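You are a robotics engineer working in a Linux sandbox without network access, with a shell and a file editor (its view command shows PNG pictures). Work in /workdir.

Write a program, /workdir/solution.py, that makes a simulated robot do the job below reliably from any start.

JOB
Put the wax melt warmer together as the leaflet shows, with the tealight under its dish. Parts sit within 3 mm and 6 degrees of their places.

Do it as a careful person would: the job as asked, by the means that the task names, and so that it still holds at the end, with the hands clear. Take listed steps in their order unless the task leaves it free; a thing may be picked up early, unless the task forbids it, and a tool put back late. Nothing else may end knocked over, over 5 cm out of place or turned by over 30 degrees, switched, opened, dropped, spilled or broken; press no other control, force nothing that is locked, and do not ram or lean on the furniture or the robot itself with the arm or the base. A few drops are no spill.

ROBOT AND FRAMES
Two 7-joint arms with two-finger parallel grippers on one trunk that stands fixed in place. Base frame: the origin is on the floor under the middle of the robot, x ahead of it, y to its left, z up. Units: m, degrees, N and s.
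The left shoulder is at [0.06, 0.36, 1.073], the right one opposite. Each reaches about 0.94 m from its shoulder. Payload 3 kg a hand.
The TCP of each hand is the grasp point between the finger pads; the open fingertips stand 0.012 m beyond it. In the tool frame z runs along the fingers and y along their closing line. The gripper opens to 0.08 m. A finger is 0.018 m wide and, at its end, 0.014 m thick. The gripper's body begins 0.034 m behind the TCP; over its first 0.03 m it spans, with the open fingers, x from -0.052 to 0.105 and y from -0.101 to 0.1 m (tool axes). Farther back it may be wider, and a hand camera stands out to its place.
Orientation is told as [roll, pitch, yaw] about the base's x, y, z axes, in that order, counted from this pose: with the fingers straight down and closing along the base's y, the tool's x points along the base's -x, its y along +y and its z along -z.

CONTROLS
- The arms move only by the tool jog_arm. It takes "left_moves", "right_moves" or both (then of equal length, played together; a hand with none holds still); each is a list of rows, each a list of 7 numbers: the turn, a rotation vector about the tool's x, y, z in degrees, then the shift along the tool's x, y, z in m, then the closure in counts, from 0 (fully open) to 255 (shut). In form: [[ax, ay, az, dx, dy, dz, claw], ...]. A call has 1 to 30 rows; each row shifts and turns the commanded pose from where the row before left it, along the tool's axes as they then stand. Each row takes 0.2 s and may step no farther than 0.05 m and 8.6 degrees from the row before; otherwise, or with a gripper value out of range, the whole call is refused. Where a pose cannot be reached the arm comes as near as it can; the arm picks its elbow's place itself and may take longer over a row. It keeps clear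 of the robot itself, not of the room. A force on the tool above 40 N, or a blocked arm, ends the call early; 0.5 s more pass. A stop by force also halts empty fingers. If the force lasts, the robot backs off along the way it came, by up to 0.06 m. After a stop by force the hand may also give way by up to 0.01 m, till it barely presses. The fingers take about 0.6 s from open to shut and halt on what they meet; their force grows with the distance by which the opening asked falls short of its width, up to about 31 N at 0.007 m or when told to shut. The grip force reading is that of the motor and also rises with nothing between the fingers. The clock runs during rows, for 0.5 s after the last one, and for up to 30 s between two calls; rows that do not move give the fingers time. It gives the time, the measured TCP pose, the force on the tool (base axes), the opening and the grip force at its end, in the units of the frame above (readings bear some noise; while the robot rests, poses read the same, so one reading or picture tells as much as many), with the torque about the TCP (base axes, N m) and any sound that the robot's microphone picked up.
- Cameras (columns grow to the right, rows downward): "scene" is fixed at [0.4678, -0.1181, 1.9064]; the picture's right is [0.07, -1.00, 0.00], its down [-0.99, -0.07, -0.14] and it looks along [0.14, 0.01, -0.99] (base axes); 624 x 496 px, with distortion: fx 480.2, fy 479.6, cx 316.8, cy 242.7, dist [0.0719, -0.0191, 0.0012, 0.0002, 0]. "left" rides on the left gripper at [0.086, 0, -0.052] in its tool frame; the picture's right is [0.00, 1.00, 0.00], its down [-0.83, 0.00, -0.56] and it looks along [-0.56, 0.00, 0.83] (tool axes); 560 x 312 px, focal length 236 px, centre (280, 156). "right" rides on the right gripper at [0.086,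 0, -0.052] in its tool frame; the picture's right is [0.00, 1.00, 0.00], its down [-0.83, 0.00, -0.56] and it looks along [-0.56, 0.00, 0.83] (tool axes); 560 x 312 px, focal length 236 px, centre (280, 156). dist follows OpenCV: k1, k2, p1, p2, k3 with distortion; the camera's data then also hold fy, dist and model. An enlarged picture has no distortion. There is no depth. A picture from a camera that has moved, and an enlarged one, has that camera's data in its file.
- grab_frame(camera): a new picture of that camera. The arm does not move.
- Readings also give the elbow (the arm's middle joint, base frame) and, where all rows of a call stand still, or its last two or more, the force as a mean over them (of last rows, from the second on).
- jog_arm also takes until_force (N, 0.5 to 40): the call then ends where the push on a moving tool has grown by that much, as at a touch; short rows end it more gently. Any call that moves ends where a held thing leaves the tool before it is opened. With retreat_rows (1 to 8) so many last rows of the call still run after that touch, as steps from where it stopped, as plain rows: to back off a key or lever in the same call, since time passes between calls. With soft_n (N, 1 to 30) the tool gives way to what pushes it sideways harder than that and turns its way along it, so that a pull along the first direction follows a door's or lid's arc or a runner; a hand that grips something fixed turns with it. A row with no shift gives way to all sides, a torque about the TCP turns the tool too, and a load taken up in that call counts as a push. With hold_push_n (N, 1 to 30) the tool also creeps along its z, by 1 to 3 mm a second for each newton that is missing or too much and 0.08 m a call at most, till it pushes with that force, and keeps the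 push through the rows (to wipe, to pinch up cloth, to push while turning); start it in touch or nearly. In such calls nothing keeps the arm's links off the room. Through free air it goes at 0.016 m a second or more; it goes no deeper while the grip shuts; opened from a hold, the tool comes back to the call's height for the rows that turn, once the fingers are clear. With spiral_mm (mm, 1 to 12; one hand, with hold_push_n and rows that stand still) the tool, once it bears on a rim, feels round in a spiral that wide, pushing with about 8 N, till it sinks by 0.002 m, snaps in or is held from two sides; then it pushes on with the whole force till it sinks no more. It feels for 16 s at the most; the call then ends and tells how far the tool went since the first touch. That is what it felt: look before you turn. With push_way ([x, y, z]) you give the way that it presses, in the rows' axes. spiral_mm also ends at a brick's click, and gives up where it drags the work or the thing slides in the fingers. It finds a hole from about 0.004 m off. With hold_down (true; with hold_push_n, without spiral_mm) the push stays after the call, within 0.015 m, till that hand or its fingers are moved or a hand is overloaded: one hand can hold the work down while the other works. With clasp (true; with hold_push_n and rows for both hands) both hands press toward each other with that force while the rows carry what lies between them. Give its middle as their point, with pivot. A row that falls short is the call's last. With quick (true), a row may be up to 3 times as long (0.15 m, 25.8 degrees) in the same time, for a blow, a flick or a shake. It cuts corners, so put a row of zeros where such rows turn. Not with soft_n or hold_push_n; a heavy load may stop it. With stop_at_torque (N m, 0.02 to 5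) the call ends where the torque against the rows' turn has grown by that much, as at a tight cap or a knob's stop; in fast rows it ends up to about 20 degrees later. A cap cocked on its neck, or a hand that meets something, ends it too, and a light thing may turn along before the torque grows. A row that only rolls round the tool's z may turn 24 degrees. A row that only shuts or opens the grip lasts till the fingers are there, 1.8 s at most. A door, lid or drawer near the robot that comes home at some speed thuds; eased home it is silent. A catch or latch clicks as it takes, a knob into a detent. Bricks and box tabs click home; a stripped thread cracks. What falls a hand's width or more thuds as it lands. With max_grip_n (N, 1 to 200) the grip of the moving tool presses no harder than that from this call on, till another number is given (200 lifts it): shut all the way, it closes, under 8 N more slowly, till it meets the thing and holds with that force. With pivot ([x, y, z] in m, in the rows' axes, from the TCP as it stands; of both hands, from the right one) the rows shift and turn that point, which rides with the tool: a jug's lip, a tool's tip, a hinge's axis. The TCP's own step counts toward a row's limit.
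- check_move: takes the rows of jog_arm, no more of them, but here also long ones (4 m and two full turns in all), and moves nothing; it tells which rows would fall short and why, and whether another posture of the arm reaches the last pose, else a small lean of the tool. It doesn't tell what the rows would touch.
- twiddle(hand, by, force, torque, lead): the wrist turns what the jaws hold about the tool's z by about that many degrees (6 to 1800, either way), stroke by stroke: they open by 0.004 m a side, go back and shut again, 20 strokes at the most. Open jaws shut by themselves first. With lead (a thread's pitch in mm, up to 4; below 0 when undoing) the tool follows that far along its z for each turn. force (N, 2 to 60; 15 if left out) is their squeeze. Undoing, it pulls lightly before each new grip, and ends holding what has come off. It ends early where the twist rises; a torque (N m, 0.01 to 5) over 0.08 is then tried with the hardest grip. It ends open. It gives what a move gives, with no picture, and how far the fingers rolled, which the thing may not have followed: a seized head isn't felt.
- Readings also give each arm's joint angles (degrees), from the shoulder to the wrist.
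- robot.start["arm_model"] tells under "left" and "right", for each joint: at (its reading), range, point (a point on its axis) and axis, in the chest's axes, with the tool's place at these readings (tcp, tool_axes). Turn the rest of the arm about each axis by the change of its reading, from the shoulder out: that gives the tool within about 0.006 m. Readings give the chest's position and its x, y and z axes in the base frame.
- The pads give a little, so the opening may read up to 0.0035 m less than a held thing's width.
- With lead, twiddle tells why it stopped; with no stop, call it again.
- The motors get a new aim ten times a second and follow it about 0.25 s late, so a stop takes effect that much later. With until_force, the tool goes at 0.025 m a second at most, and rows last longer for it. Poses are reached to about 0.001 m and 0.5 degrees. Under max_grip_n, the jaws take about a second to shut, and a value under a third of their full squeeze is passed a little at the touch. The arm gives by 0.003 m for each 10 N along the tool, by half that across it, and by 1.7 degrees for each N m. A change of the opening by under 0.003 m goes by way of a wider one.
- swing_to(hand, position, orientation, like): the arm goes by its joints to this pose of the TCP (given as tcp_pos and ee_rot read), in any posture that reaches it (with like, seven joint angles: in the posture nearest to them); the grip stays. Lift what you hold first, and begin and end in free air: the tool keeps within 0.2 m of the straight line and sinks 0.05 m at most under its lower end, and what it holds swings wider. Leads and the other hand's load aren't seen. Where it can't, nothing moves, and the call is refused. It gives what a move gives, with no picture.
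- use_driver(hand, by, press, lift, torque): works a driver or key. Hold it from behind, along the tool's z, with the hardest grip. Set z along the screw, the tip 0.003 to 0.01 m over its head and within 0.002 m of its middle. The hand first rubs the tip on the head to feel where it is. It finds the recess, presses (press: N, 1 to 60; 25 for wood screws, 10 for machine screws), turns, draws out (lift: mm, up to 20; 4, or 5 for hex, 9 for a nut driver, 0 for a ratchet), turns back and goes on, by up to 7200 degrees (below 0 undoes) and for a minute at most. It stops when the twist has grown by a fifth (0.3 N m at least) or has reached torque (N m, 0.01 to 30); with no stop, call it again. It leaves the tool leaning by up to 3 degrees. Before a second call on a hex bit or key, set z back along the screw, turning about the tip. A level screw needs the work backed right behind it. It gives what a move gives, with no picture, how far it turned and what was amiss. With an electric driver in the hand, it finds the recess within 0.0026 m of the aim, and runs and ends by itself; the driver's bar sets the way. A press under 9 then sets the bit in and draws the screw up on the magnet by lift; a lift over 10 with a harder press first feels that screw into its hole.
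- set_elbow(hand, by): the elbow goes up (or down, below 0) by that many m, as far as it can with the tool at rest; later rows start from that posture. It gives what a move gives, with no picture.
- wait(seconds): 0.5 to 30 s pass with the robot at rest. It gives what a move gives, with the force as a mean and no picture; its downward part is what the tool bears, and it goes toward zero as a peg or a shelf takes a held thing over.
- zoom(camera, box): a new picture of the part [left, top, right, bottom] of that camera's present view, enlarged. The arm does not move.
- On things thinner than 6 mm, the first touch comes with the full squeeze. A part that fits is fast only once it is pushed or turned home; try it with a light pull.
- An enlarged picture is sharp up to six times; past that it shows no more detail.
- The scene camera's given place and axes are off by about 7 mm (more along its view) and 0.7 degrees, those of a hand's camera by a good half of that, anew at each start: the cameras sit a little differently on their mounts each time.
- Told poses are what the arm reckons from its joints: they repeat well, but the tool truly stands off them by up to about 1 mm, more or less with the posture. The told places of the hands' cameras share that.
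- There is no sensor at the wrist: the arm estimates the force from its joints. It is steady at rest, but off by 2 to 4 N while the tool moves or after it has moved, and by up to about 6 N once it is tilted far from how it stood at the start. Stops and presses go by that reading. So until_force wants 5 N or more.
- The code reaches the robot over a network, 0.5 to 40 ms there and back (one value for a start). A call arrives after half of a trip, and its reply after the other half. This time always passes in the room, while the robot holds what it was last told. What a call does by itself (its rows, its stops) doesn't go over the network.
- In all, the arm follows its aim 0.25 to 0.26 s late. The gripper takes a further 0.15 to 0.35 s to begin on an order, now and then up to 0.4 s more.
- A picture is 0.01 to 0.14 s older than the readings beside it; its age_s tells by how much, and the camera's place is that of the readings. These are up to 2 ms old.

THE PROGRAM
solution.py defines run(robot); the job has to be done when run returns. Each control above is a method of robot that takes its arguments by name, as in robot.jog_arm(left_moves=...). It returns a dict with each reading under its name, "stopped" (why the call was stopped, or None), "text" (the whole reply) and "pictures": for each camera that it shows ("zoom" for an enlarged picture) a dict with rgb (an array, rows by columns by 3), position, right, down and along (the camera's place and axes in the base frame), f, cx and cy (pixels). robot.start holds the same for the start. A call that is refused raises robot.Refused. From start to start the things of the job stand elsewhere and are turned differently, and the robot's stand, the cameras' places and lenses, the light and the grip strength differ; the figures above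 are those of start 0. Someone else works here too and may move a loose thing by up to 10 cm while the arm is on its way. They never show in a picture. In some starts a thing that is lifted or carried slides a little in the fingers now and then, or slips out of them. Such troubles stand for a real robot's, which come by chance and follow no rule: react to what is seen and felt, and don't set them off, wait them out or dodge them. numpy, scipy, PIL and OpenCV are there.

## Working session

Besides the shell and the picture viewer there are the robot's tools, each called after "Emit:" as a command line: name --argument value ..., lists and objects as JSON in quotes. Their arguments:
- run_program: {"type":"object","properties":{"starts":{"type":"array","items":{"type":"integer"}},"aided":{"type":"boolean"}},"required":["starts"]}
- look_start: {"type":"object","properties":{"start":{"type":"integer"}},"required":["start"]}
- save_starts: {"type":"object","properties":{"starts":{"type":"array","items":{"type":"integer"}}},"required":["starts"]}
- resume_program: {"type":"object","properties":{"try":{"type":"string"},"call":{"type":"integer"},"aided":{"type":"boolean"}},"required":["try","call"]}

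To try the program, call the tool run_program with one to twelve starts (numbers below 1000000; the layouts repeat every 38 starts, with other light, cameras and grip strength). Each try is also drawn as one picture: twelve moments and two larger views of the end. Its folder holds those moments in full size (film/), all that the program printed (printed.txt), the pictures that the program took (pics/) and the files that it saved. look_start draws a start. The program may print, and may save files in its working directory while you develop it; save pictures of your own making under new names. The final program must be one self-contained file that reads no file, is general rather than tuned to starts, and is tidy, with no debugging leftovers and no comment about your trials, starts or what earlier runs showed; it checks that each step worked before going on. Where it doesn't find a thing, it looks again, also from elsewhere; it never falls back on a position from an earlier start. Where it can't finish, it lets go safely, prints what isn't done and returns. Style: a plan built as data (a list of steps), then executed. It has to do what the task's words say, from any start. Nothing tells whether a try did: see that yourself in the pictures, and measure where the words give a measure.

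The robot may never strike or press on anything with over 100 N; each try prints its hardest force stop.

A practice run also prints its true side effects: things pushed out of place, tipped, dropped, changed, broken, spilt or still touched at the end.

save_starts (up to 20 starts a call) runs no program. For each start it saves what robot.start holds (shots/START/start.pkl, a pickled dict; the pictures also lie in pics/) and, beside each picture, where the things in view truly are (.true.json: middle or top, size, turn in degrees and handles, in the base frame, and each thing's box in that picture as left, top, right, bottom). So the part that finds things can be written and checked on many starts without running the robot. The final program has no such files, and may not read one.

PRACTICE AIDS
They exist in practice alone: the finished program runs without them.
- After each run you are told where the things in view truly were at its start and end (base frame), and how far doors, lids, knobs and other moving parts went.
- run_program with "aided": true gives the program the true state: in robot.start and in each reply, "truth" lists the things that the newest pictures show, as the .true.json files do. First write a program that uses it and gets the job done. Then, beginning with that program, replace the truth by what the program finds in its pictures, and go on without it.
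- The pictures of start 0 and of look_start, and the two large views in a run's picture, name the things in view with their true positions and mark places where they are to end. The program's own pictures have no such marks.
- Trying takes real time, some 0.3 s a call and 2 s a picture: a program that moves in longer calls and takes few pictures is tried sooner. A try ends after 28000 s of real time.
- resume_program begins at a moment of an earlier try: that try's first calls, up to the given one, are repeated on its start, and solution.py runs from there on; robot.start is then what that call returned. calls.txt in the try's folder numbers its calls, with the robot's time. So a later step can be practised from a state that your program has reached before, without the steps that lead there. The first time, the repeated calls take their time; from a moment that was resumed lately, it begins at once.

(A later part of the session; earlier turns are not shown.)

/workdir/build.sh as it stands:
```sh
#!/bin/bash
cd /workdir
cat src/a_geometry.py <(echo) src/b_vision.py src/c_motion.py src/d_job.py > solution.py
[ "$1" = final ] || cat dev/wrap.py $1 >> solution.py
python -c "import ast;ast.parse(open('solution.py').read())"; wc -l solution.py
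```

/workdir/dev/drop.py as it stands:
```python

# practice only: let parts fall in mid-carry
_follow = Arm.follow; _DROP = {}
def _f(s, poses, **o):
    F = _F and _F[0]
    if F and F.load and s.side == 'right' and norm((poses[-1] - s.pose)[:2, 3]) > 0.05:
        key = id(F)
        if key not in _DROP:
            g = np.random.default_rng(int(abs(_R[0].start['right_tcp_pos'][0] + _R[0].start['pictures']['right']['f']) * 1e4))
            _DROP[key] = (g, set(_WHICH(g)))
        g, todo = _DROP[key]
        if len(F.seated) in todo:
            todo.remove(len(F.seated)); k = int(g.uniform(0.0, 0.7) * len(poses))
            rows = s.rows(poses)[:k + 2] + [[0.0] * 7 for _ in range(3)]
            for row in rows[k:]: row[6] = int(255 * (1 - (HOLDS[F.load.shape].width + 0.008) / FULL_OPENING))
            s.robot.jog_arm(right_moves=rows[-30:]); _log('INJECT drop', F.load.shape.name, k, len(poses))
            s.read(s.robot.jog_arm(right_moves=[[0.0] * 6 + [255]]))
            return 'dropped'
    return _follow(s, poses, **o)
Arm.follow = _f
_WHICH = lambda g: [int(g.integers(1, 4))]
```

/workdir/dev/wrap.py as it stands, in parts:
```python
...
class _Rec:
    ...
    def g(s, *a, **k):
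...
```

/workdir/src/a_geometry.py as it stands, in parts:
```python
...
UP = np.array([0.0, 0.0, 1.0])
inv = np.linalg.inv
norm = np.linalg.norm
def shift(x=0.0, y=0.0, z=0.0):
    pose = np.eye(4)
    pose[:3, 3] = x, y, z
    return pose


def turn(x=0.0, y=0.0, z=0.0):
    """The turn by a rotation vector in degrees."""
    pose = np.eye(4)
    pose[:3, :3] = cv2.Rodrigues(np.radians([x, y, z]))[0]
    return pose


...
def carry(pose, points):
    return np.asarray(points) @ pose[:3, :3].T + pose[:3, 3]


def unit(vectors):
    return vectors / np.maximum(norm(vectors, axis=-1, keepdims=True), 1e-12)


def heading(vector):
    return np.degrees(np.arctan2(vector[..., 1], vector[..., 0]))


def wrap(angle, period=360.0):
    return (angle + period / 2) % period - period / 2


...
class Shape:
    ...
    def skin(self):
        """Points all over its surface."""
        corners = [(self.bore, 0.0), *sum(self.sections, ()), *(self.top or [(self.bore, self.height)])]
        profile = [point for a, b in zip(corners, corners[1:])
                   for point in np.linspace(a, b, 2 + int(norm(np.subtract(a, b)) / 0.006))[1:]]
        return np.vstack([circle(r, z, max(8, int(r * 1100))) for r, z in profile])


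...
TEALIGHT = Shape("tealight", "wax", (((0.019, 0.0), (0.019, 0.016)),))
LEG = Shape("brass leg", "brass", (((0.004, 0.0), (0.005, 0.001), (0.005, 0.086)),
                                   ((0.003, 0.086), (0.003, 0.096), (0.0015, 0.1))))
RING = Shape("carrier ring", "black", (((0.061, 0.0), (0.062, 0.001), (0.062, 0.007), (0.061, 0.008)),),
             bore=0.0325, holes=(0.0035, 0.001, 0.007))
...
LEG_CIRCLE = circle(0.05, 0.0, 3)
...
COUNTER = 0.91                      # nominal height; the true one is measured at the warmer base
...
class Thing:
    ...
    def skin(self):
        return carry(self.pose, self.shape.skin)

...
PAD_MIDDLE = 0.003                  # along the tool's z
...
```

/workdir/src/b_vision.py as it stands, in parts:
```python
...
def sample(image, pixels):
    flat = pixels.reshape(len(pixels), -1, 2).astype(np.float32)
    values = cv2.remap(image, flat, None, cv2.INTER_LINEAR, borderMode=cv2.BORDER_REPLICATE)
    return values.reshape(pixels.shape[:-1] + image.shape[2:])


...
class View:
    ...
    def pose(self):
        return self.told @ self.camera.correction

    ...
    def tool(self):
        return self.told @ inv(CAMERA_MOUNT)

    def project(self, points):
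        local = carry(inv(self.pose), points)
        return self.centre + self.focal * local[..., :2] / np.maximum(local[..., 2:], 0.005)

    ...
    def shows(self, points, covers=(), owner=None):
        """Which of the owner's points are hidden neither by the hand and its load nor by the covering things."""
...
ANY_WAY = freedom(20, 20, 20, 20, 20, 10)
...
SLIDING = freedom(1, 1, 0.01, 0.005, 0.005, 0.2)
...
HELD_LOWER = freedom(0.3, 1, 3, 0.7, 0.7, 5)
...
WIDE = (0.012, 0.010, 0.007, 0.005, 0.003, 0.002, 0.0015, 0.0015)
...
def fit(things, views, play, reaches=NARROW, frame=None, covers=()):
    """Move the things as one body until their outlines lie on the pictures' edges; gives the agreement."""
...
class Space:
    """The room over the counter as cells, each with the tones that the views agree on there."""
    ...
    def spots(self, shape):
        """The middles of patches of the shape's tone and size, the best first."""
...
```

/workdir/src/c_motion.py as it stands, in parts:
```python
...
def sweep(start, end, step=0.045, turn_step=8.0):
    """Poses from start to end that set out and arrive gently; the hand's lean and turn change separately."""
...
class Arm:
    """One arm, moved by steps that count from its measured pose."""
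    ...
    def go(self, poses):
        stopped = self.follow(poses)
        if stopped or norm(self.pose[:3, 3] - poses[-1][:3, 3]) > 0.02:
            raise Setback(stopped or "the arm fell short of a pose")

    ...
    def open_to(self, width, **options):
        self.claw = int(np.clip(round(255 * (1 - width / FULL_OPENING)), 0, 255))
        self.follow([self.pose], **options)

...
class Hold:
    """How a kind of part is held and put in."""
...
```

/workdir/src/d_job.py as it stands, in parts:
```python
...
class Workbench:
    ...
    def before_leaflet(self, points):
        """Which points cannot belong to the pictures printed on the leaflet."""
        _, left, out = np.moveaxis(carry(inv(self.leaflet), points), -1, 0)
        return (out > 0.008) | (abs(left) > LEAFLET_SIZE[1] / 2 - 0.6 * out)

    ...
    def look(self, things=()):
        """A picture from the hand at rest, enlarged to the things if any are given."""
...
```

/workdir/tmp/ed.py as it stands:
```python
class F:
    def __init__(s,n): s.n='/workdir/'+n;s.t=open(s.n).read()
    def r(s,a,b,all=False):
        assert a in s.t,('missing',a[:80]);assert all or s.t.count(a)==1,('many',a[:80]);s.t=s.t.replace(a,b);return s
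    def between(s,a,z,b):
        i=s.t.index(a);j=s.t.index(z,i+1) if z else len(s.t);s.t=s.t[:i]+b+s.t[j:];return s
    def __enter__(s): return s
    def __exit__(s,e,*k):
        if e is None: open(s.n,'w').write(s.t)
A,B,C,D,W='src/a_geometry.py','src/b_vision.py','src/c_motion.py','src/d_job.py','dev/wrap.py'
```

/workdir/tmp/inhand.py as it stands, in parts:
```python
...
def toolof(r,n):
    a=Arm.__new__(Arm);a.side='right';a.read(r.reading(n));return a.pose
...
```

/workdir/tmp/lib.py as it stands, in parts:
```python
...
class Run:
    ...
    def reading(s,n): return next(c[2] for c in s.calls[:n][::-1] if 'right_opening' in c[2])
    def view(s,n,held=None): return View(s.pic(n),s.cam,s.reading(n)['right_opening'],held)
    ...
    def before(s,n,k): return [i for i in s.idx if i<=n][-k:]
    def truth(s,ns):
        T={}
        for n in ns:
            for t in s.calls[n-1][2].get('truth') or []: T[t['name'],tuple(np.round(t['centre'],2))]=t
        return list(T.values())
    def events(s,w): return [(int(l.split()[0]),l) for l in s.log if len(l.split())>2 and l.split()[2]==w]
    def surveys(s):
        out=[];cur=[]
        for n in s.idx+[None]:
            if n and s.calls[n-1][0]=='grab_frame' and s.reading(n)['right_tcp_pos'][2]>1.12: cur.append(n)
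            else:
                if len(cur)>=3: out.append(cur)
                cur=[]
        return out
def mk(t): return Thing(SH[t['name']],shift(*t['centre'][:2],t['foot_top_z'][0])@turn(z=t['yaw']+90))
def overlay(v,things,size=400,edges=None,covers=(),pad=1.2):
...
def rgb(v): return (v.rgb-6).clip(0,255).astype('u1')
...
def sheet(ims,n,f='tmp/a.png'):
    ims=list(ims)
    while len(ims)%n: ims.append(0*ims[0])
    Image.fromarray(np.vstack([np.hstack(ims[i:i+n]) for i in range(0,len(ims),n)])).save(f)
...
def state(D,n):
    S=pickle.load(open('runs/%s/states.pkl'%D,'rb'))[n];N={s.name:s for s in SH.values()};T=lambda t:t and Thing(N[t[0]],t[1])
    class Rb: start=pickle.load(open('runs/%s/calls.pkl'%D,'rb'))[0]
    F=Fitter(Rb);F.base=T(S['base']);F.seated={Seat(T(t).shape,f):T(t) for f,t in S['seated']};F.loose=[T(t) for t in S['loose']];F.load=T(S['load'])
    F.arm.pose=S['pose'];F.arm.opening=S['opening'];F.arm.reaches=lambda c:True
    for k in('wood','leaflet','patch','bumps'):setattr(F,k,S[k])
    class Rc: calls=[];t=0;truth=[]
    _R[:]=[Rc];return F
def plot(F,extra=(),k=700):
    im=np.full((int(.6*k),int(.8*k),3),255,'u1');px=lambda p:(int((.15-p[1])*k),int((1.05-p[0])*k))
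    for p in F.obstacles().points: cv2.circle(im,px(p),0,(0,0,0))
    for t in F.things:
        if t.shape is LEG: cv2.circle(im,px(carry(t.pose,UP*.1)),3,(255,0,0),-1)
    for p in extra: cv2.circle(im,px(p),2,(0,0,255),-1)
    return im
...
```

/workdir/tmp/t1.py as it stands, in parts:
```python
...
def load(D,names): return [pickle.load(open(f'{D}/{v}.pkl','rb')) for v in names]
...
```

```bash
cd /workdir && tmp/lg 021_start109 "choose \[|pick|lower|examine" 170 | awk '$1>228 && $1<480' | head -24; echo; tmp/lg 021_start121 "choose \[|pick|measure_load|lower|stopped" 170 | awk '$1>240 && $1<285'; cat > tmp/x.py <<'EOF'
from lib import *
r=Run('021_start109');F=state('021_start109',366);p=[p for p in F.loose if p.shape is LEG][0]
ns=r.before(366,3)
sheet([cv2.resize(plot(F),(533,400))[:,60:460]]+[overlay(r.view(n),[p],pad=1.5) for n in ns],4)
EOF
python tmp/x.py
```

```text
272 411.6 examine leg@[643 -177 914] t90.1/90 e[0.7 0.3 -1.1] | l0.87 l0.72 l0.86 l0.65 l0.66 l0.72 l0.73 l0.79 l0.58 l0.79 l0.87 l0.82 l0.92
315 487.7 examine leg@[643 -177 914] t90.2/90 e[0.7 0.5 -1.3] | l0.89 l0.72 l0.90 l0.66 l0.67 l0.73 l0.72 l0.80 l0.58 l0.80 l0.89 l0.80 l0.99
355 554.5 examine leg@[643 -177 914] t90.1/90 e[0.8 0.4 -1.1] | l0.92 l0.73 l0.92 l0.67 l0.66 l0.72 l0.72 l0.80 l0.59 l0.81 l0.92 l0.86 l1.00
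364 574.9 lower [625.6 -187. 926.2] yaw32 tilt18 s0.446 | 
366 575.9 pick leg@[643 -176 914] t90.1/90 e[0.7 0.8 -1.1] off[0. -0.4 1.8] open 0.0243 | l0.56 l0.00
411 653.5 examine leg@[643 -176 914] t90.1/90 e[0.7 0.5 -0.9] | l0.91 l0.73 l0.92 l0.66 l0.66 l0.71 l0.73 l0.81 l0.58 l0.80 l0.91 l0.85 l0.99
420 673.8 lower [625.9 -186.6 924.8] yaw32 tilt18 s0.447 | 
422 674.9 pick leg@[642 -176 914] t90.1/90 e[0.4 0.7 -0.9] off[0.5 0.4 0.5] open 0.0243 | l0.58 l0.00
464 747.6 examine leg@[643 -177 914] t90.2/90 e[0.8 0.4 -1. ] | l0.94 l0.95 l0.95 l0.66 l0.67 l0.72 l0.71 l0.81 l0.58 l0.80 l0.95 l0.91 l1.00
472 771.1 lower [617.2 -193.3 945.4] yaw32 tilt22 s0.583 | 
472 771.1 pick leg@[643 -176 914] t90.2/90 e[1.1 0.6 -1. ] off[0.3 -0.4 21. ] open 0.024 | l0.88

259 420.0 lower [571.9 -527. 925.9] yaw-90 tilt42 s0.514 | 
263 423.2 pick leg@[571 -504 915] t90.0/90 e[0.3 -0.3 -0.1] off[0.6 -0. 0. ] open 0.009 | l0.93 l0.99
266 431.5 measure_load leg@[571 -504 1099] t89.9/87 e[-0.7 -0.3 1.9] slid [0. 0. 0.] TRUE slid [-1.3 1. 1.5 3. ] | l0.60 l0.58 l0.34 l0.33 l1.00 l0.81 l0.76 l0.60 l0.38 l
271 449.7 measure_load leg@[646 -248 1018] t0.2/3 e[1.5 -0.8 1.1] slid [0.1 0.6 -0. ] TRUE slid [-0.4 1.1 1.8 46.4] | l0.48 l0.49 l0.54 l0.53 l0.85 l0.69 l0.49 l0.53 l0.5
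275 455.3 lower [656.9 -254.3 1005. ] yaw145 tilt48 s0.664 foot [-25.1 43.5 22.2] | 
276 456.8 lower [657.7 -254.8 1003.3] yaw145 tilt48 s0.664 foot [-24.3 43.5 20.6] | 
```

View /workdir/tmp/a.png

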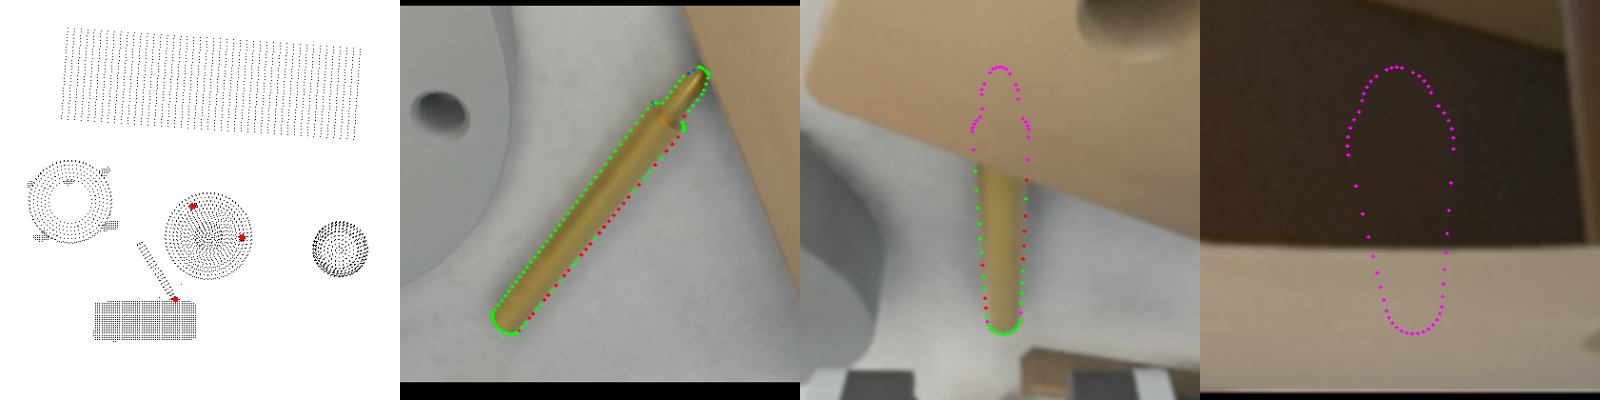

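```bash
cd /workdir && cat > tmp/e.py <<'EOF'
from ed import *
with F(C) as f:
    f.r("LEG: Hold(0.010, 0.014,","LEG: Hold(0.010, 0.011,")
with F(D) as f:
    f.r("if fit([Thing(part.shape, part.pose)], [self.look()], SLIDING) < 0.25:","if part.shape is not LEG and fit([Thing(part.shape, part.pose)], [self.look()], SLIDING) < 0.25:")
with F('dev/drop.py') as f:
    f.between("_WHICH = lambda",None,"_WHICH = lambda g: [0, int(g.integers(4, 6))]\n")
EOF
python tmp/e.py && ./build.sh dev/drop.py
```

```text
1635 solution.py
```

Emit:
run_program --starts '[129,130,131,132,133,134,135,136]' --aided true

```text
start 129: the program ran to its end; ended at 721 s after 464 calls; force stops 0; side effects: none; picture: runs/022_start129/film.png
truly, at the start (base frame, m): warmer base middle [0.632, -0.3, 0.921], turned 153.0 degrees; white tealight middle [0.766, -0.313, 0.921], turned 126.0 degrees; brass leg middle [0.557, -0.051, 0.964], turned -97.0 degrees; brass leg middle [0.551, -0.1, 0.964], turned -97.0 degrees; brass leg middle [0.544, -0.15, 0.964], turned -97.0 degrees; carrier ring middle [0.734, -0.089, 0.928], turned -104.0 degrees; melt dish middle [0.724, -0.492, 0.926], turned -24.0 degrees; leg rack middle [0.551, -0.1, 0.923], turned -97.0 degrees; ring rest middle [0.734, -0.089, 0.917], turned -104.0 degrees
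truly, at the end (base frame, m): warmer base middle [0.632, -0.3, 0.921], turned 153.0 degrees; white tealight middle [0.632, -0.3, 0.937], turned 118.0 degrees; brass leg middle [0.605, -0.258, 0.966], turned -95.0 degrees; brass leg middle [0.682, -0.297, 0.966], turned -141.0 degrees; brass leg middle [0.61, -0.344, 0.966], turned -138.0 degrees; carrier ring middle [0.632, -0.3, 1.006], turned -87.0 degrees; melt dish middle [0.632, -0.3, 1.01], turned 53.0 degrees; leg rack middle [0.551, -0.1, 0.923], turned -97.0 degrees
Setback: dropped | tealight has slipped out of the fingers | Setback: stopped in row 11 (right hand): the held thing left the tool

start 130: the program ran to its end; ended at 1202 s after 746 calls; force stops 0; side effects: none; picture: runs/022_start130/film.png
truly, at the start (base frame, m): warmer base middle [0.726, -0.22, 0.921], turned -3.0 degrees; white tealight middle [0.591, -0.228, 0.921], turned -52.0 degrees; brass leg middle [0.542, -0.054, 0.964], turned -74.0 degrees; brass leg middle [0.555, -0.103, 0.964], turned -74.0 degrees; brass leg middle [0.569, -0.151, 0.964], turned -74.0 degrees; carrier ring middle [0.719, -0.044, 0.928], turned -107.0 degrees; melt dish middle [0.629, -0.39, 0.926], turned 155.0 degrees; leg rack middle [0.555, -0.103, 0.923], turned -74.0 degrees; ring rest middle [0.719, -0.044, 0.917], turned -107.0 degrees
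truly, at the end (base frame, m): warmer base middle [0.671, -0.265, 0.921], turned 2.0 degrees; white tealight middle [0.671, -0.265, 0.937], turned -42.0 degrees; brass leg middle [0.669, -0.215, 0.966], turned -119.0 degrees; brass leg middle [0.629, -0.291, 0.966], turned -143.0 degrees; brass leg middle [0.715, -0.289, 0.966], turned -137.0 degrees; carrier ring middle [0.671, -0.265, 1.006], turned -118.0 degrees; melt dish middle [0.67, -0.265, 1.01], turned -122.0 degrees; leg rack middle [0.555, -0.103, 0.923], turned -74.0 degrees
truly, parts that move: sink unit cupboard door turns from 0 (shut) to 94 (open) degrees: 0 at the start, 0 to 0 on the way, 0 at the end
Setback: dropped | tealight has slipped out of the fingers | carrier ring has shifted in the fingers | Setback: dropped | melt dis

start 131: the program ran to its end; ended at 1200 s after 729 calls; force stops 0; side effects: none; picture: runs/022_start131/film.png
truly, at the start (base frame, m): warmer base middle [0.783, -0.225, 0.921], turned 96.0 degrees; white tealight middle [0.671, -0.304, 0.921], turned -106.0 degrees; brass leg middle [0.675, 0.029, 0.964], turned -87.0 degrees; brass leg middle [0.678, -0.021, 0.964], turned -87.0 degrees; brass leg middle [0.68, -0.071, 0.964], turned -87.0 degrees; carrier ring middle [0.855, -0.054, 0.928], turned -100.0 degrees; melt dish middle [0.84, -0.462, 0.926], turned -19.0 degrees; leg rack middle [0.678, -0.021, 0.923], turned -87.0 degrees; ring rest middle [0.855, -0.054, 0.917], turned -100.0 degrees
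truly, at the end (base frame, m): warmer base middle [0.783, -0.224, 0.921], turned 96.0 degrees; white tealight middle [0.783, -0.224, 0.937], turned -118.0 degrees; brass leg middle [0.804, -0.179, 0.966], turned -141.0 degrees; brass leg middle [0.733, -0.23, 0.966], turned -133.0 degrees; brass leg middle [0.812, -0.265, 0.966], turned -135.0 degrees; carrier ring middle [0.783, -0.224, 1.006], turned -144.0 degrees; melt dish middle [0.811, -0.303, 0.938], turned 20.0 degrees
Setback: dropped | tealight has slipped out of the fingers | Setback: dropped | melt dish has slipped out of the fingers | melt di

start 132: the program ran to its end; ended at 615 s after 398 calls; force stops 0; side effects: none; picture: runs/022_start132/film.png
truly, at the start (base frame, m): warmer base middle [0.723, -0.21, 0.921], turned -174.0 degrees; white tealight middle [0.587, -0.43, 0.921], turned -160.0 degrees; brass leg middle [0.576, 0.003, 0.964], turned -109.0 degrees; brass leg middle [0.56, -0.045, 0.964], turned -109.0 degrees; brass leg middle [0.544, -0.092, 0.964], turned -109.0 degrees; carrier ring middle [0.713, -0.009, 0.928], turned -97.0 degrees; melt dish middle [0.74, -0.438, 0.926], turned -109.0 degrees; leg rack middle [0.56, -0.045, 0.923], turned -109.0 degrees; ring rest middle [0.713, -0.009, 0.917], turned -97.0 degrees
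truly, at the end (base frame, m): warmer base middle [0.723, -0.21, 0.921], turned -174.0 degrees; white tealight middle [0.722, -0.21, 0.937], turned -152.0 degrees; brass leg middle [0.677, -0.19, 0.966], turned -131.0 degrees; brass leg middle [0.763, -0.181, 0.966], turned -116.0 degrees; brass leg middle [0.727, -0.26, 0.966], turned -133.0 degrees; carrier ring middle [0.722, -0.21, 1.006], turned -54.0 degrees; melt dish middle [0.722, -0.211, 1.01], turned -75.0 degrees; leg rack middle [0.56, -0.045, 0.923], turned -109.0 degrees
Setback: dropped | tealight has slipped out of the fingers | Setback: dropped | melt dish has slipped out of the fingers

start 133: the program ran to its end; ended at 614 s after 399 calls; force stops 0; side effects: none; picture: runs/022_start133/film.png
truly, at the start (base frame, m): warmer base middle [0.719, -0.271, 0.921], turned -29.0 degrees; white tealight middle [0.858, -0.334, 0.921], turned 124.0 degrees; brass leg middle [0.637, -0.032, 0.964], turned -90.0 degrees; brass leg middle [0.637, -0.082, 0.964], turned -90.0 degrees; brass leg middle [0.637, -0.132, 0.964], turned -90.0 degrees; carrier ring middle [0.81, -0.069, 0.928], turned -115.0 degrees; melt dish middle [0.775, -0.458, 0.926], turned 111.0 degrees; leg rack middle [0.637, -0.082, 0.923], turned -90.0 degrees
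truly, at the end (base frame, m): warmer base middle [0.664, -0.257, 0.921], turned -37.0 degrees; white tealight middle [0.664, -0.257, 0.937], turned 128.0 degrees; brass leg middle [0.694, -0.217, 0.966], turned -90.0 degrees; brass leg middle [0.614, -0.252, 0.966], turned -127.0 degrees; brass leg middle [0.684, -0.303, 0.966], turned -129.0 degrees; carrier ring middle [0.664, -0.258, 1.006], turned -157.0 degrees; melt dish middle [0.664, -0.257, 1.01], turned 128.0 degrees; leg rack middle [0.637, -0.082, 0.923], turned -90.0 degrees
truly, parts that move: sink unit cupboard door turns from 0 (shut) to 94 (open) degrees: 0 at the start, 0 to 0 on the way, 0 at the end
Setback: dropped | tealight has slipped out of the fingers | Setback: dropped | melt dish has slipped out of the fingers

start 134: the program ran to its end; ended at 691 s after 448 calls; force stops 0; side effects: none; picture: runs/022_start134/film.png
truly, at the start (base frame, m): warmer base middle [0.676, -0.236, 0.921], turned 170.0 degrees; white tealight middle [0.743, -0.438, 0.921], turned -39.0 degrees; brass leg middle [0.67, 0.032, 0.964], turned -109.0 degrees; brass leg middle [0.654, -0.015, 0.964], turned -109.0 degrees; brass leg middle [0.637, -0.063, 0.964], turned -109.0 degrees; carrier ring middle [0.839, -0.095, 0.928], turned -95.0 degrees; melt dish middle [0.834, -0.303, 0.926], turned -101.0 degrees; leg rack middle [0.654, -0.015, 0.923], turned -109.0 degrees; ring rest middle [0.839, -0.095, 0.917], turned -95.0 degrees
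truly, at the end (base frame, m): warmer base middle [0.676, -0.236, 0.921], turned 170.0 degrees; white tealight middle [0.676, -0.236, 0.937], turned -75.0 degrees; brass leg middle [0.638, -0.204, 0.966], turned -148.0 degrees; brass leg middle [0.723, -0.218, 0.966], turned -139.0 degrees; brass leg middle [0.668, -0.285, 0.966], turned -130.0 degrees; carrier ring middle [0.676, -0.236, 1.006], turned -70.0 degrees; melt dish middle [0.677, -0.235, 1.01], turned -77.0 degrees
truly, parts that move: sink unit cupboard door turns from 0 (shut) to 94 (open) degrees: 0 at the start, 0 to 0 on the way, 0 at the end
Setback: dropped | tealight has slipped out of the fingers | tealight is no longer where it was | Setback: dropped | melt dish has

start 135: the program ran to its end; ended at 698 s after 363 calls; force stops 0; side effects: none; picture: runs/022_start135/film.png
truly, at the start (base frame, m): warmer base middle [0.698, -0.24, 0.921], turned -14.0 degrees; white tealight middle [0.769, -0.506, 0.921], turned -125.0 degrees; brass leg middle [0.659, -0.014, 0.964], turned -99.0 degrees; brass leg middle [0.651, -0.064, 0.964], turned -99.0 degrees; brass leg middle [0.643, -0.113, 0.964], turned -99.0 degrees; carrier ring middle [0.794, -0.013, 0.928], turned -105.0 degrees; melt dish middle [0.802, -0.391, 0.926], turned 176.0 degrees; leg rack middle [0.651, -0.064, 0.923], turned -99.0 degrees; ring rest middle [0.794, -0.013, 0.917], turned -105.0 degrees
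truly, at the end (base frame, m): warmer base middle [0.698, -0.24, 0.921], turned -14.0 degrees; white tealight middle [0.721, -0.324, 0.929], turned -160.0 degrees; brass leg middle [0.659, -0.014, 0.964], turned -99.0 degrees; brass leg middle [0.651, -0.064, 0.964], turned -99.0 degrees; brass leg middle [0.643, -0.113, 0.964], turned -99.0 degrees; carrier ring middle [0.794, -0.013, 0.928], turned -105.0 degrees; melt dish middle [0.802, -0.391, 0.926], turned 176.0 degrees; leg rack middle [0.651, -0.064, 0.923], turned -99.0 degrees
Setback: dropped | tealight has slipped out of the fingers | hand cannot get at the tealight | hand cannot get at the tealight | f

start 136: the program ran to its end; ended at 652 s after 345 calls; force stops 0; side effects: none; picture: runs/022_start136/film.png
truly, at the start (base frame, m): warmer base middle [0.711, -0.256, 0.921], turned 173.0 degrees; white tealight middle [0.846, -0.221, 0.921], turned -80.0 degrees; brass leg middle [0.682, -0.023, 0.964], turned -90.0 degrees; brass leg middle [0.682, -0.073, 0.964], turned -90.0 degrees; brass leg middle [0.682, -0.123, 0.964], turned -90.0 degrees; carrier ring middle [0.809, -0.018, 0.928], turned -94.0 degrees; melt dish middle [0.708, -0.471, 0.926], turned 136.0 degrees; leg rack middle [0.682, -0.073, 0.923], turned -90.0 degrees; ring rest middle [0.809, -0.018, 0.917], turned -94.0 degrees
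truly, at the end (base frame, m): warmer base middle [0.711, -0.256, 0.921], turned 173.0 degrees; white tealight middle [0.79, -0.236, 0.93], turned -84.0 degrees; brass leg middle [0.682, -0.023, 0.964], turned -90.0 degrees; brass leg middle [0.682, -0.073, 0.964], turned -90.0 degrees; brass leg middle [0.682, -0.123, 0.964], turned -90.0 degrees; carrier ring middle [0.809, -0.018, 0.928], turned -94.0 degrees; melt dish middle [0.708, -0.471, 0.926], turned 136.0 degrees
Setback: dropped | tealight has slipped out of the fingers | hand cannot get at the tealight | hand cannot get at the tealight | h
```

```bash
cd /workdir && python tmp/sum.py 022
```

```text
022_start129 715.4 56 tealight has slipped; 62 moved tealight; 266 ring has slipped; 272 moved ring; 379 dish has slipped; 385 moved dish
022_start130 1195.5 57 tealight has slipped; 63 moved base; 63 moved tealight; 276 SLID ring 5; 283 ring has shifted in fingers; 300 moved ring; 398 dish has slipped; 404 moved dish; 455 dish is not between fingers; 520 SLID dish 5; 539 follow; 539 ring does not sit in its place; 557 moved dish; 658 dish has slipped; 664 moved dish; 270 ring lowers 93.,-0.7
022_start131 1199.9 56 tealight has slipped; 62 moved tealight; 322 dish has slipped; 328 moved dish; 379 dish is not between fingers; 438 dish is not between fingers; 497 dish is not between fingers; 554 dish is not between fingers; 612 dish is not between fingers; 667 dish is not between fingers; 725 dish is not between fingers; 729 done: set dish into ring
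022_start132 609.5 57 tealight has slipped; 63 moved tealight; 313 dish has slipped; 319 moved dish
022_start133 607.9 57 tealight has slipped; 63 moved base; 63 moved tealight; 312 dish has slipped; 318 moved dish
022_start134 686.2 57 tealight has slipped; 63 moved tealight; 105 moved tealight; 105 tealight is no longer where it was; 201 SLID leg 26; 366 dish has slipped; 372 moved dish
022_start135 697.5 56 tealight has slipped; 62 moved tealight; 101 hand cannot get at tealight; 141 hand cannot get at tealight; 196 fingers did not close properly on tealight; 241 tealight is not where it was seen; 281 hand cannot get at tealight; 321 tealight is not where it was seen; 361 tealight is not where it was seen; 363 done: put tealight into base's recess
022_start136 652.2 55 tealight has slipped; 61 moved tealight; 97 hand cannot get at tealight; 140 hand cannot get at tealight; 180 hand cannot get at tealight; 220 hand cannot get at tealight; 260 hand cannot get at tealight; 300 hand cannot get at tealight; 343 hand cannot get at tealight; 345 done: put tealight into base's recess
```

```bash
cd /workdir && for r in 135 136; do tmp/lg 022_start$r "INJECT|MOVED|choose \[|pick|examine" 150 | sed -n 4,12p; done; echo; tmp/lg 022_start131 "INJECT|MOVED|choose \[|pick|examine" 150 | awk '$1>320 && $1<440'; echo; tmp/lg 022_start130 "INJECT|MOVED|choose \[|pick|measure|lower|LOOSE|PRINT|sitting|put_|inspect" 215 | awk '$1>255 && $1<300 || $1>440 && $1<560' | sed 's/| r.*//; s/| d0.*d0.*d0.*d0.*d0//'; cat > tmp/x.py <<'EOF'
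from lib import *
ims=[]
for D,n,k in [('022_start135',101,1),('022_start135',241,1),('022_start136',97,1),('022_start131',379,3),('022_start130',283,1),('022_start130',520,1),('022_start130',539,1)]:
    r=Run(D);ims+=[rgb(r.view(m)) for m in r.before(n,k)]
sheet(ims,3)
EOF
python tmp/x.py
```

```text
 62 105.0 TRUTH MOVED white tealight [0.768, -0.506, 0.977] -125.0 -> [0.721, -0.324, 0.929] -160.0 90
101 187.0 examine tealight@[907 -213 943] t91.2/90 e[185.8 111.1 14. ] | t0.61 t0.02 t0.62 t0.56 t0.66
141 261.6 examine tealight@[907 -214 942] t91.6/90 e[186.3 110.4 13.5] | t0.61 t0.01 t0.60 t0.58 t0.64
181 341.6 examine tealight@[900 -327 985] t92.0/90 e[178.8 -3.4 56.3] | t0.45 t0.29 t0.49 t0.50 t0.44
196 367.7 pick tealight@[900 -327 985] t92.0/90 e[178.8 -3.3 56.3] off[-0.7 -0.2 -0.2] open 0.0517 | t0.35 t0.42
241 459.7 examine tealight@[893 -336 988] t71.0/90 e[171.8 -11.9 59.2] | t0.29 t0.36 t0.31 t0.54 t0.07
281 534.1 examine tealight@[907 -213 943] t91.2/90 e[185.8 111. 14. ] | t0.61 t0.02 t0.62 t0.59 t0.67
321 614.2 examine tealight@[896 -337 986] t67.8/90 e[174.7 -13. 57.4] | t0.30 t0.44 t0.29 t0.50 t0.07
361 692.0 examine tealight@[900 -331 980] t87.4/90 e[179. -7.3 51.4] | t0.34 t0.17 t0.35 t0.32 t0.37
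 61 101.0 TRUTH MOVED white tealight [0.846, -0.221, 0.96] -80.0 -> [0.79, -0.236, 0.93] -84.0 46
 97 171.2 examine tealight@[989 -114 945] t81.2/46 e[199.5 122. 15.1] | t0.71 t0.01 t0.77 t0.72 t0.81
140 256.0 examine tealight@[990 -114 945] t82.1/46 e[200.1 122. 14.6] | t0.77 t0.01 t0.78 t0.69 t0.83
180 332.9 examine tealight@[990 -114 945] t81.3/46 e[199.8 122. 14.9] | t0.76 t0.01 t0.75 t0.73 t0.76
220 407.4 examine tealight@[990 -114 945] t81.2/46 e[199.9 121.9 14.6] | t0.75 t0.00 t0.77 t0.71 t0.79
260 483.8 examine tealight@[990 -114 945] t82.2/46 e[199.7 122.2 14.9] | t0.77 t0.01 t0.74 t0.75 t0.77
300 559.7 examine tealight@[990 -114 945] t81.3/46 e[199.8 122.1 14.8] | t0.77 t0.01 t0.79 t0.77 t0.78
343 645.1 examine tealight@[990 -114 944] t81.4/46 e[200. 122. 14.5] | t0.74 t0.01 t0.76 t0.74 t0.81

328 518.5 TRUTH MOVED melt dish [0.839, -0.462, 1.054] -20.0 -> [0.809, -0.303, 0.938] 20.0 35
367 583.9 examine dish@[809 -303 937] t34.7/35 e[0.5 0.2 -0.6] | d0.86 d0.56 d0.87 d0.79 d0.88
379 599.9 pick dish@[809 -303 937] t34.7/35 e[0.4 -0.1 -1.6] off[-0.3 -0.4 0.8] open 0.0194 | d0.80 d0.00
426 683.0 examine dish@[810 -303 937] t34.5/34 e[0.2 0. -0.6] | d0.87 d0.58 d0.88 d0.83 d0.88
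438 699.1 pick dish@[810 -303 937] t34.5/35 e[0.3 -0.3 -0.6] off[0.6 -0.1 1. ] open 0.0194 | d0.88 d0.00

266 430.1 lower [687.2 -8. 932.2] yaw42 tilt1 s0.631 | 
270 433.9 pick ring@[719 -44 927] t0.3/0 e[-0.2 0.4 -0.5] y-0.4 off[-0.6 0.9 0.1] open 0.0295 
273 439.5 measure_load ring@[718 -44 1039] t0.2/1 e[1.4 -0.1 -1. ] y0.6 slid [0. 0. 0.] TRUE slid [0.9 1.4 -0.5 -1. ] 
276 446.4 measure_load ring@[672 -265 1035] t0.7/1 e[-0.3 0.3 -0.1] y-2.7 slid [0.5 1.8 4.5] TRUE slid [0.3 1.8 4.9 2.4] 
280 453.8 lower [649.6 -225.8 1015.7] yaw31 tilt1 s0.534 foot [1. 1.1 93. ] | 
283 455.8 measure_load ring@[672 -266 1007] t0.1/10 e[-0.7 0. -9.1] y-2.6 TRUE slid [-0.3 1.8 -4.1 2.3] 
283 455.8 put_in base@[672 -266 921] t0.0/0 e[-0.2 0.1 -0.3] y0.1 | b0.85
283 455.8 PRINT Setback: the carrier ring has shifted in the fingers
287 460.9 measure_load ring@[673 -266 1045] t0.3/10 e[-0.2 -0.2 -8.8] y-2.6 TRUE slid [0. 2.3 -3.8 2.3] 
291 477.8 lower [725.4 -350.6 922.5] yaw31 tilt1 s0.578 foot [126.2 -73.8 -0.7] | 
294 482.5 put_down | 
453 736.6 lower [609.9 -347. 955.7] yaw-99 tilt24 s0.460 | 
455 737.7 pick dish@[649 -348 937] t31.8/31 e[0.7 -0.2 -0.8] off[-0. 0.7 0.3] open 0.0194 | d0.93 d0.21
455 737.7 PRINT Setback: the melt dish is not between the fingers
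494 802.6 inspect base@[672 -264 920] t0.0/0 e[0.8 0.8 -0.7] y-0.3; ring@[672 -264 1005] t0.2/0 e[-0.3 0.5 -0.7] y1.4; leg@[629 -290 965] t0.0/0 e[0.2 0.6 -0.7]; leg@[670 -214 965] t0.0/0 e[0.3 0.8 -0.7]; leg@[716 -
510 827.2 lower [609.8 -347.8 955.3] yaw-98 tilt24 s0.461 | 
514 830.5 pick dish@[649 -348 938] t31.6/31 e[0.5 -0.2 -0.3] off[-0.1 -0. -0.8] open 0.005 | d0.91 d0.27
517 834.8 measure_load dish@[649 -348 1042] t31.8/23 e[0.7 -1.6 -0.3] slid [0. 0. 0.] TRUE slid [1.3 -0.3 0.6 4. ] .00
520 842.6 measure_load dish@[670 -265 1043] t9.5/11 e[0.4 0.9 -0.6] slid [2. -0.2 5.4] TRUE slid [2.1 -0.6 4.9 -2.7] .04
539 876.0 inspect base@[672 -264 920] t0.0/0 e[0.6 0.5 -0.9] y-0.0; leg@[629 -291 962] t0.2/0 e[-0.2 0.2 -3.5]; leg@[670 -214 966] t0.5/2 e[-0.6 0.4 -0.3]; tealight@[672 -265 936] t0.5/0 e[0.6 0.3 -1. ] | b0.86 b0.9
539 876.0 put_in base@[672 -264 920] t0.0/0 e[0.6 0.5 -0.9] y-0.0 | b0.28
539 876.0 PRINT Setback: the carrier ring does not sit in its place
543 880.2 measure_load dish@[642 -203 1078] t46.5/48 e[1. 0.8 -0.6] slid [0. 0. 0.] TRUE slid [1.7 -0.9 4.9 4.1] .01
546 890.7 lower [744.7 -419.6 948. ] yaw-5 tilt2 s0.609 foot [122.3 -66.8 0. ] | 
549 894.4 put_down | 
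557 912.2 TRUTH MOVED melt dish [0.641, -0.204, 1.079] -141.0 -> [0.748, -0.381, 0.926] -128.0 0
```

View /workdir/tmp/a.png

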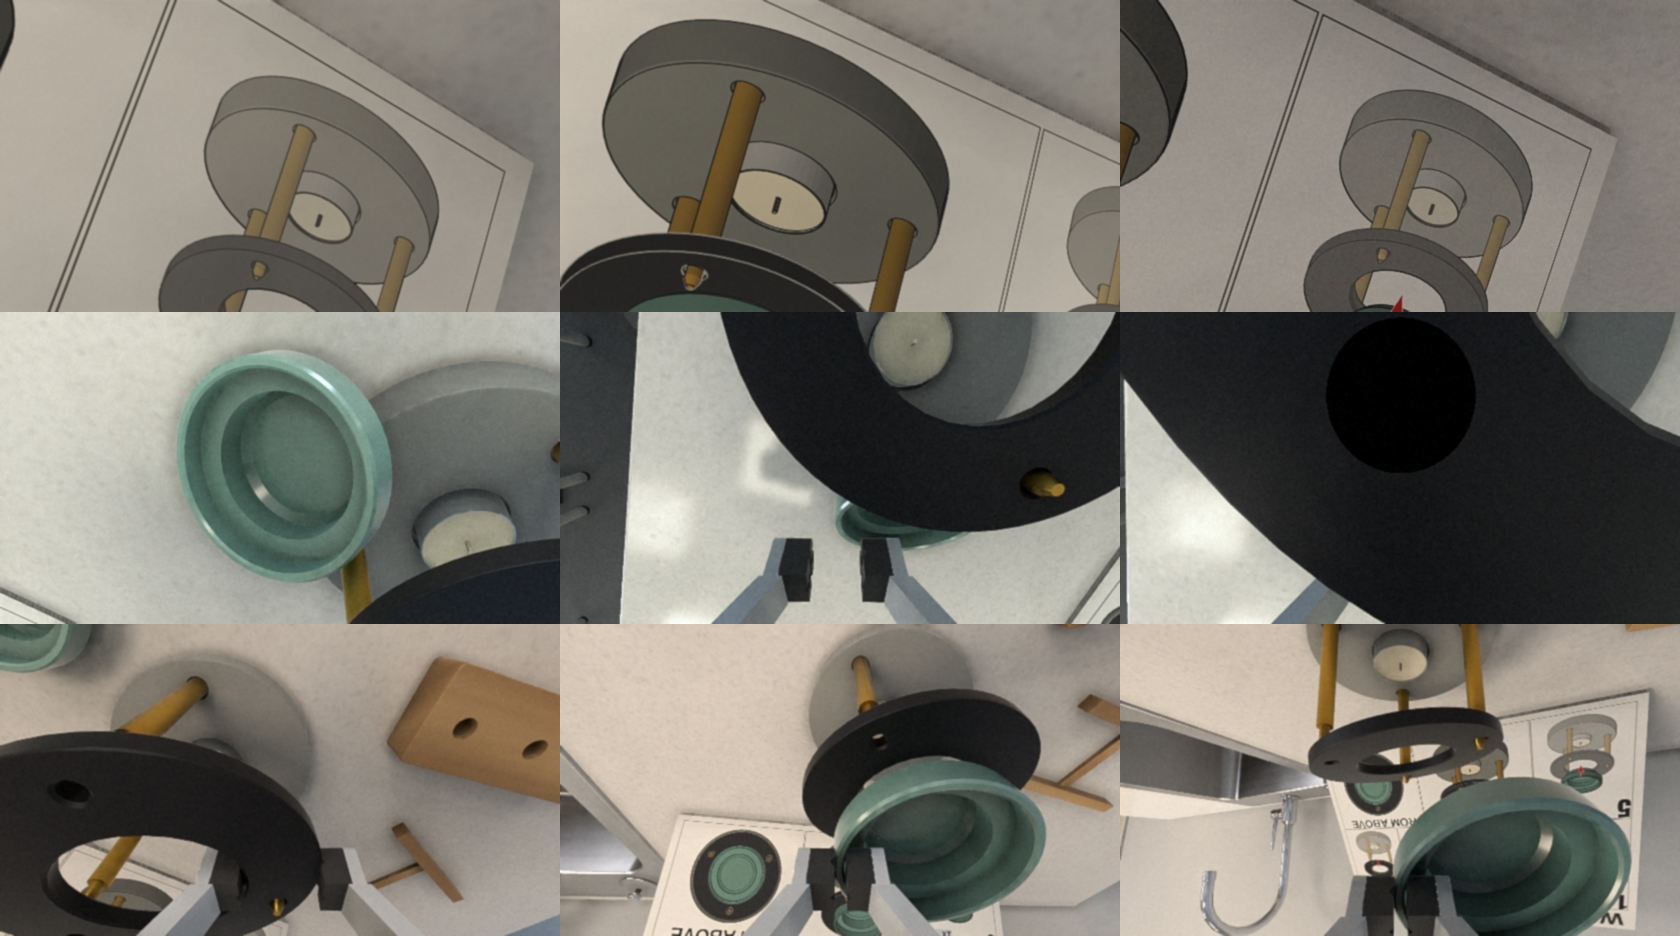

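```bash
cd /workdir && cat > tmp/e.py <<'EOF'
from ed import *
with F(D) as f:
    f.between("        if part.shape is not LEG and fit([Thing","        self.arm.open_to(0.0","")
    f.r('''        self.load = Thing(part.shape, inv(self.arm.pose) @ part.pose)
''','''        self.load = Thing(part.shape, inv(self.arm.pose) @ part.pose)
        self.draw_out(part)

    def draw_out(self, part):
        """Move a part that has just been gripped sideways, as far as it lies under the ring's rim."""
        for ring in (thing for thing in self.warmer if thing.shape is RING and thing.pose[2, 3] > part.skin[:, 2].max()):
            under = RING.radius + 0.006 - norm((part.skin - ring.middle)[:, :2], axis=1).min()
            if under > 0:
                away = unit((part.middle - ring.middle)[:2]) * under
                self.arm.go(sweep(self.arm.pose, shift(*away, 0.008) @ self.arm.pose, 0.005))
''')
with F(B) as f:
    f.r("if score > best_score and thing.skin[:, 2].min() > COUNTER - 0.008:","if score > best_score and allowed(thing.middle) and thing.skin[:, 2].min() > COUNTER - 0.008:")
EOF
python tmp/e.py && ./build.sh && cat > tmp/x.py <<'EOF'
from lib import *
ims=[]
for D,n in [('022_start135',141),('022_start136',140)]:
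    r=Run(D);F=state(D,n);ns=[s for s in r.surveys() if s[-1]<n][-1];V=[r.view(m) for m in ns]
    t=[t for t in r.truth(ns) if 'tea' in t['name']][0];c=np.array(t['centre'])
    S=Space(V);P(len(V),c,[((s*1e3).round(),bool(F.before_leaflet(s))) for s in islice(S.spots(TEALIGHT),12)])
    for v in V[:9]:
        u=v.project(c);ims.append(cv2.resize(cv2.getRectSubPix(rgb(v),(60,60),tuple(map(float,u))),(170,170),interpolation=cv2.INTER_CUBIC))
r=Run('022_start130');F=state('022_start130',283)
class Rb: start=r.reading(276)
h=Thing(RING,Arm(Rb,'right').pose@F.load.pose);v=r.view(276,h)
o=overlay(v,[h],size=765,pad=1.0)[170:595]
Image.fromarray(np.vstack([np.hstack(ims[:9]),np.hstack(ims[9:]),np.hstack([o,0*o])])).save('tmp/a.png')
EOF
python tmp/x.py
```

```text
1621 solution.py
9 [ 0.7 -0.3  0.9] [(array([ 937., -330.,  964.]), False), (array([ 907., -216.,  954.]), True), (array([ 970., -327.,  944.]), False), (array([ 901., -324.,  984.]), True)]
9 [ 0.8 -0.2  0.9] [(array([1006., -231.,  964.]), False), (array([ 994., -117.,  954.]), True), (array([ 970., -225.,  984.]), True), (array([1039., -231.,  949.]), False)]
```

View /workdir/tmp/a.png

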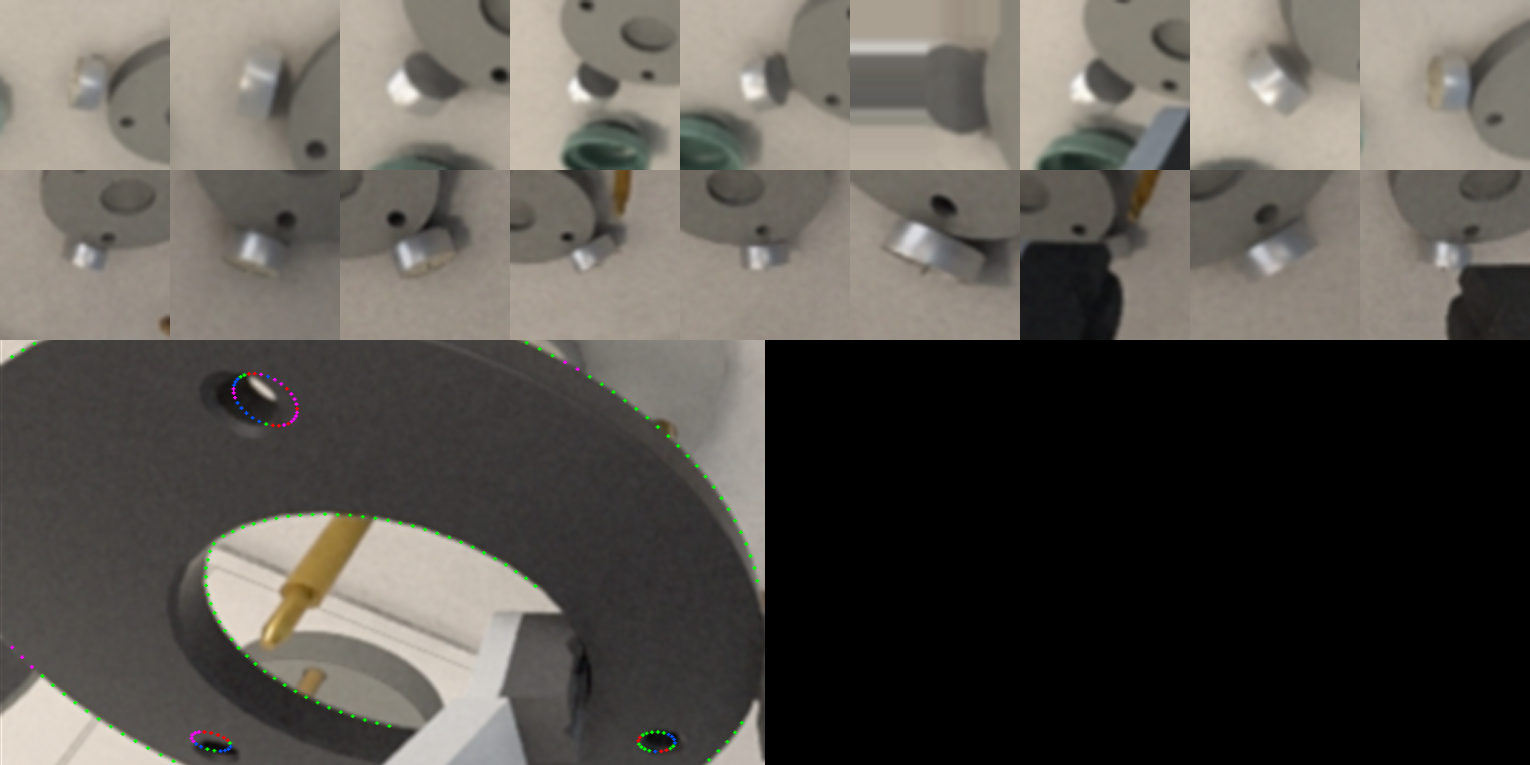

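```bash
cd /workdir && cat > tmp/x.py <<'EOF'
from lib import *
from inhand import toolof
def turn_ring(ring, views, covers=(), span=60, cap=1.0, R=0.004):
    turns = np.arange(-span, span, 0.25)
    spots = np.mgrid[-7:7.1:0.7, -7:7.1:0.7, 0:1].reshape(3, -1).T / 1000
    inside = norm(spots, axis=1) < R
    holes = LEG_CIRCLE[:, None] + spots + UP * 0.0075
    points = np.array([carry(ring.pose @ turn(z=angle), holes) for angle in turns])
    score = np.zeros(len(turns))
    for view in views:
        shade = sample(view.tones["shade"], view.project(points))
        odd = np.minimum(abs(shade - np.median(shade[..., ~inside], -1, keepdims=True)), cap)
        shown = view.shows(points.mean(2).reshape(-1, 3), covers, ring).reshape(-1, 3)
        score += (shown * (odd[..., inside].mean(-1) - odd[..., ~inside].mean(-1))).sum(1)
    ring.pose = ring.pose @ turn(z=turns[score.argmax()])
    return score.max()
rows=[]
for D in sorted(glob.glob('runs/01[89]_*')+glob.glob('runs/02[0-2]_*')):
    r=Run(D)
    picks=[n for n,l in r.events('pick') if 'ring@' in l and float(l.split('open ')[1].split()[0])<.0335]
    if not picks: continue
    n=picks[0];ex=[m for m,l in r.events('examine') if m<n][-1];ns=r.before(ex,2)
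    tr=lambda m:[t for t in r.calls[m-1][2]['truth'] if t['name']=='carrier ring'][0]
    ye=lambda p,t:wrap(heading(p.pose[:3,0])-t['yaw']-90,120)
    t=tr(ns[-1]);p=mk(t);V=[r.view(m) for m in ns];fit([p],V,ANY_WAY);row=[ye(p,t)]
    for cap in (.6,1.2):
        q=Thing(RING,p.pose@turn(z=17.1));turn_ring(q,V,cap=cap);row.append(ye(q,t))
    load=inv(toolof(r,n))@p.pose
    low=[m for m,l in r.events('lower') if m>n]
    ms=[m for m,l in r.events('measure_load') if n<m<(low[0] if low else 0) and m in r.idx]
    if not ms: continue
    m=ms[-1];t=tr(m);tool=toolof(r,m);h=Thing(RING,tool@load);v=r.view(m,h)
    fit([h],[v],HELD_LOWER,WIDE,shift(*carry(tool,UP*PAD_MIDDLE))@turn(z=heading(tool[:3,1])-90));row.append(ye(h,t));p0=h.pose
    for cap in (.6,1.2):
        h.pose=p0;s=turn_ring(h,[v],span=10,cap=cap);row+=[ye(h,t)]
    rows.append(row+[s])
    if abs(np.array(row)).max()>1.2: P(D,np.round(row,1),'%.2f'%s)
rows=np.array(rows);P(len(rows),rows.mean(0).round(2).tolist(),rows.std(0).round(2).tolist(),rows[:,-1].min())
EOF
python tmp/x.py
```

```text
runs/018_start102 [ 0.1  1.   0.7 -2.5 -0.3 -0.3] 2.67
runs/018_start105 [ 0.2 -0.2  0.8  0.2 -2.3 -2.3] 0.97
runs/018_start9 [-0.4 -0.  -0.5  3.6 -0.6 -0.9] 0.62
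runs/020_start121 [ 0.1 -0.8 -0.  -1.8 -0.5 -0.5] 1.79
runs/020_start124 [ 0.  -0.4 -0.4 -1.6 -2.8 -2.8] 0.96
runs/020_start125 [ 0.2 -0.4  0.1 -1.4 -0.9 -0.9] 1.81
runs/021_start127 [-0.1 -0.  -0.   2.  -0.3 -0. ] 0.87
runs/022_start130 [-0.4 -0.1 -0.1 -2.6 -0.4 -0.4] 2.72
runs/022_start134 [-0.4 -0.  -0.3  1.9 -0.1  0.2] 0.93
33 [-0.0, -0.09, -0.06, -0.18, -0.24, -0.31, 1.7] [0.31, 0.51, 0.49, 1.19, 0.72, 0.7, 0.65] 0.6182709336280823
```

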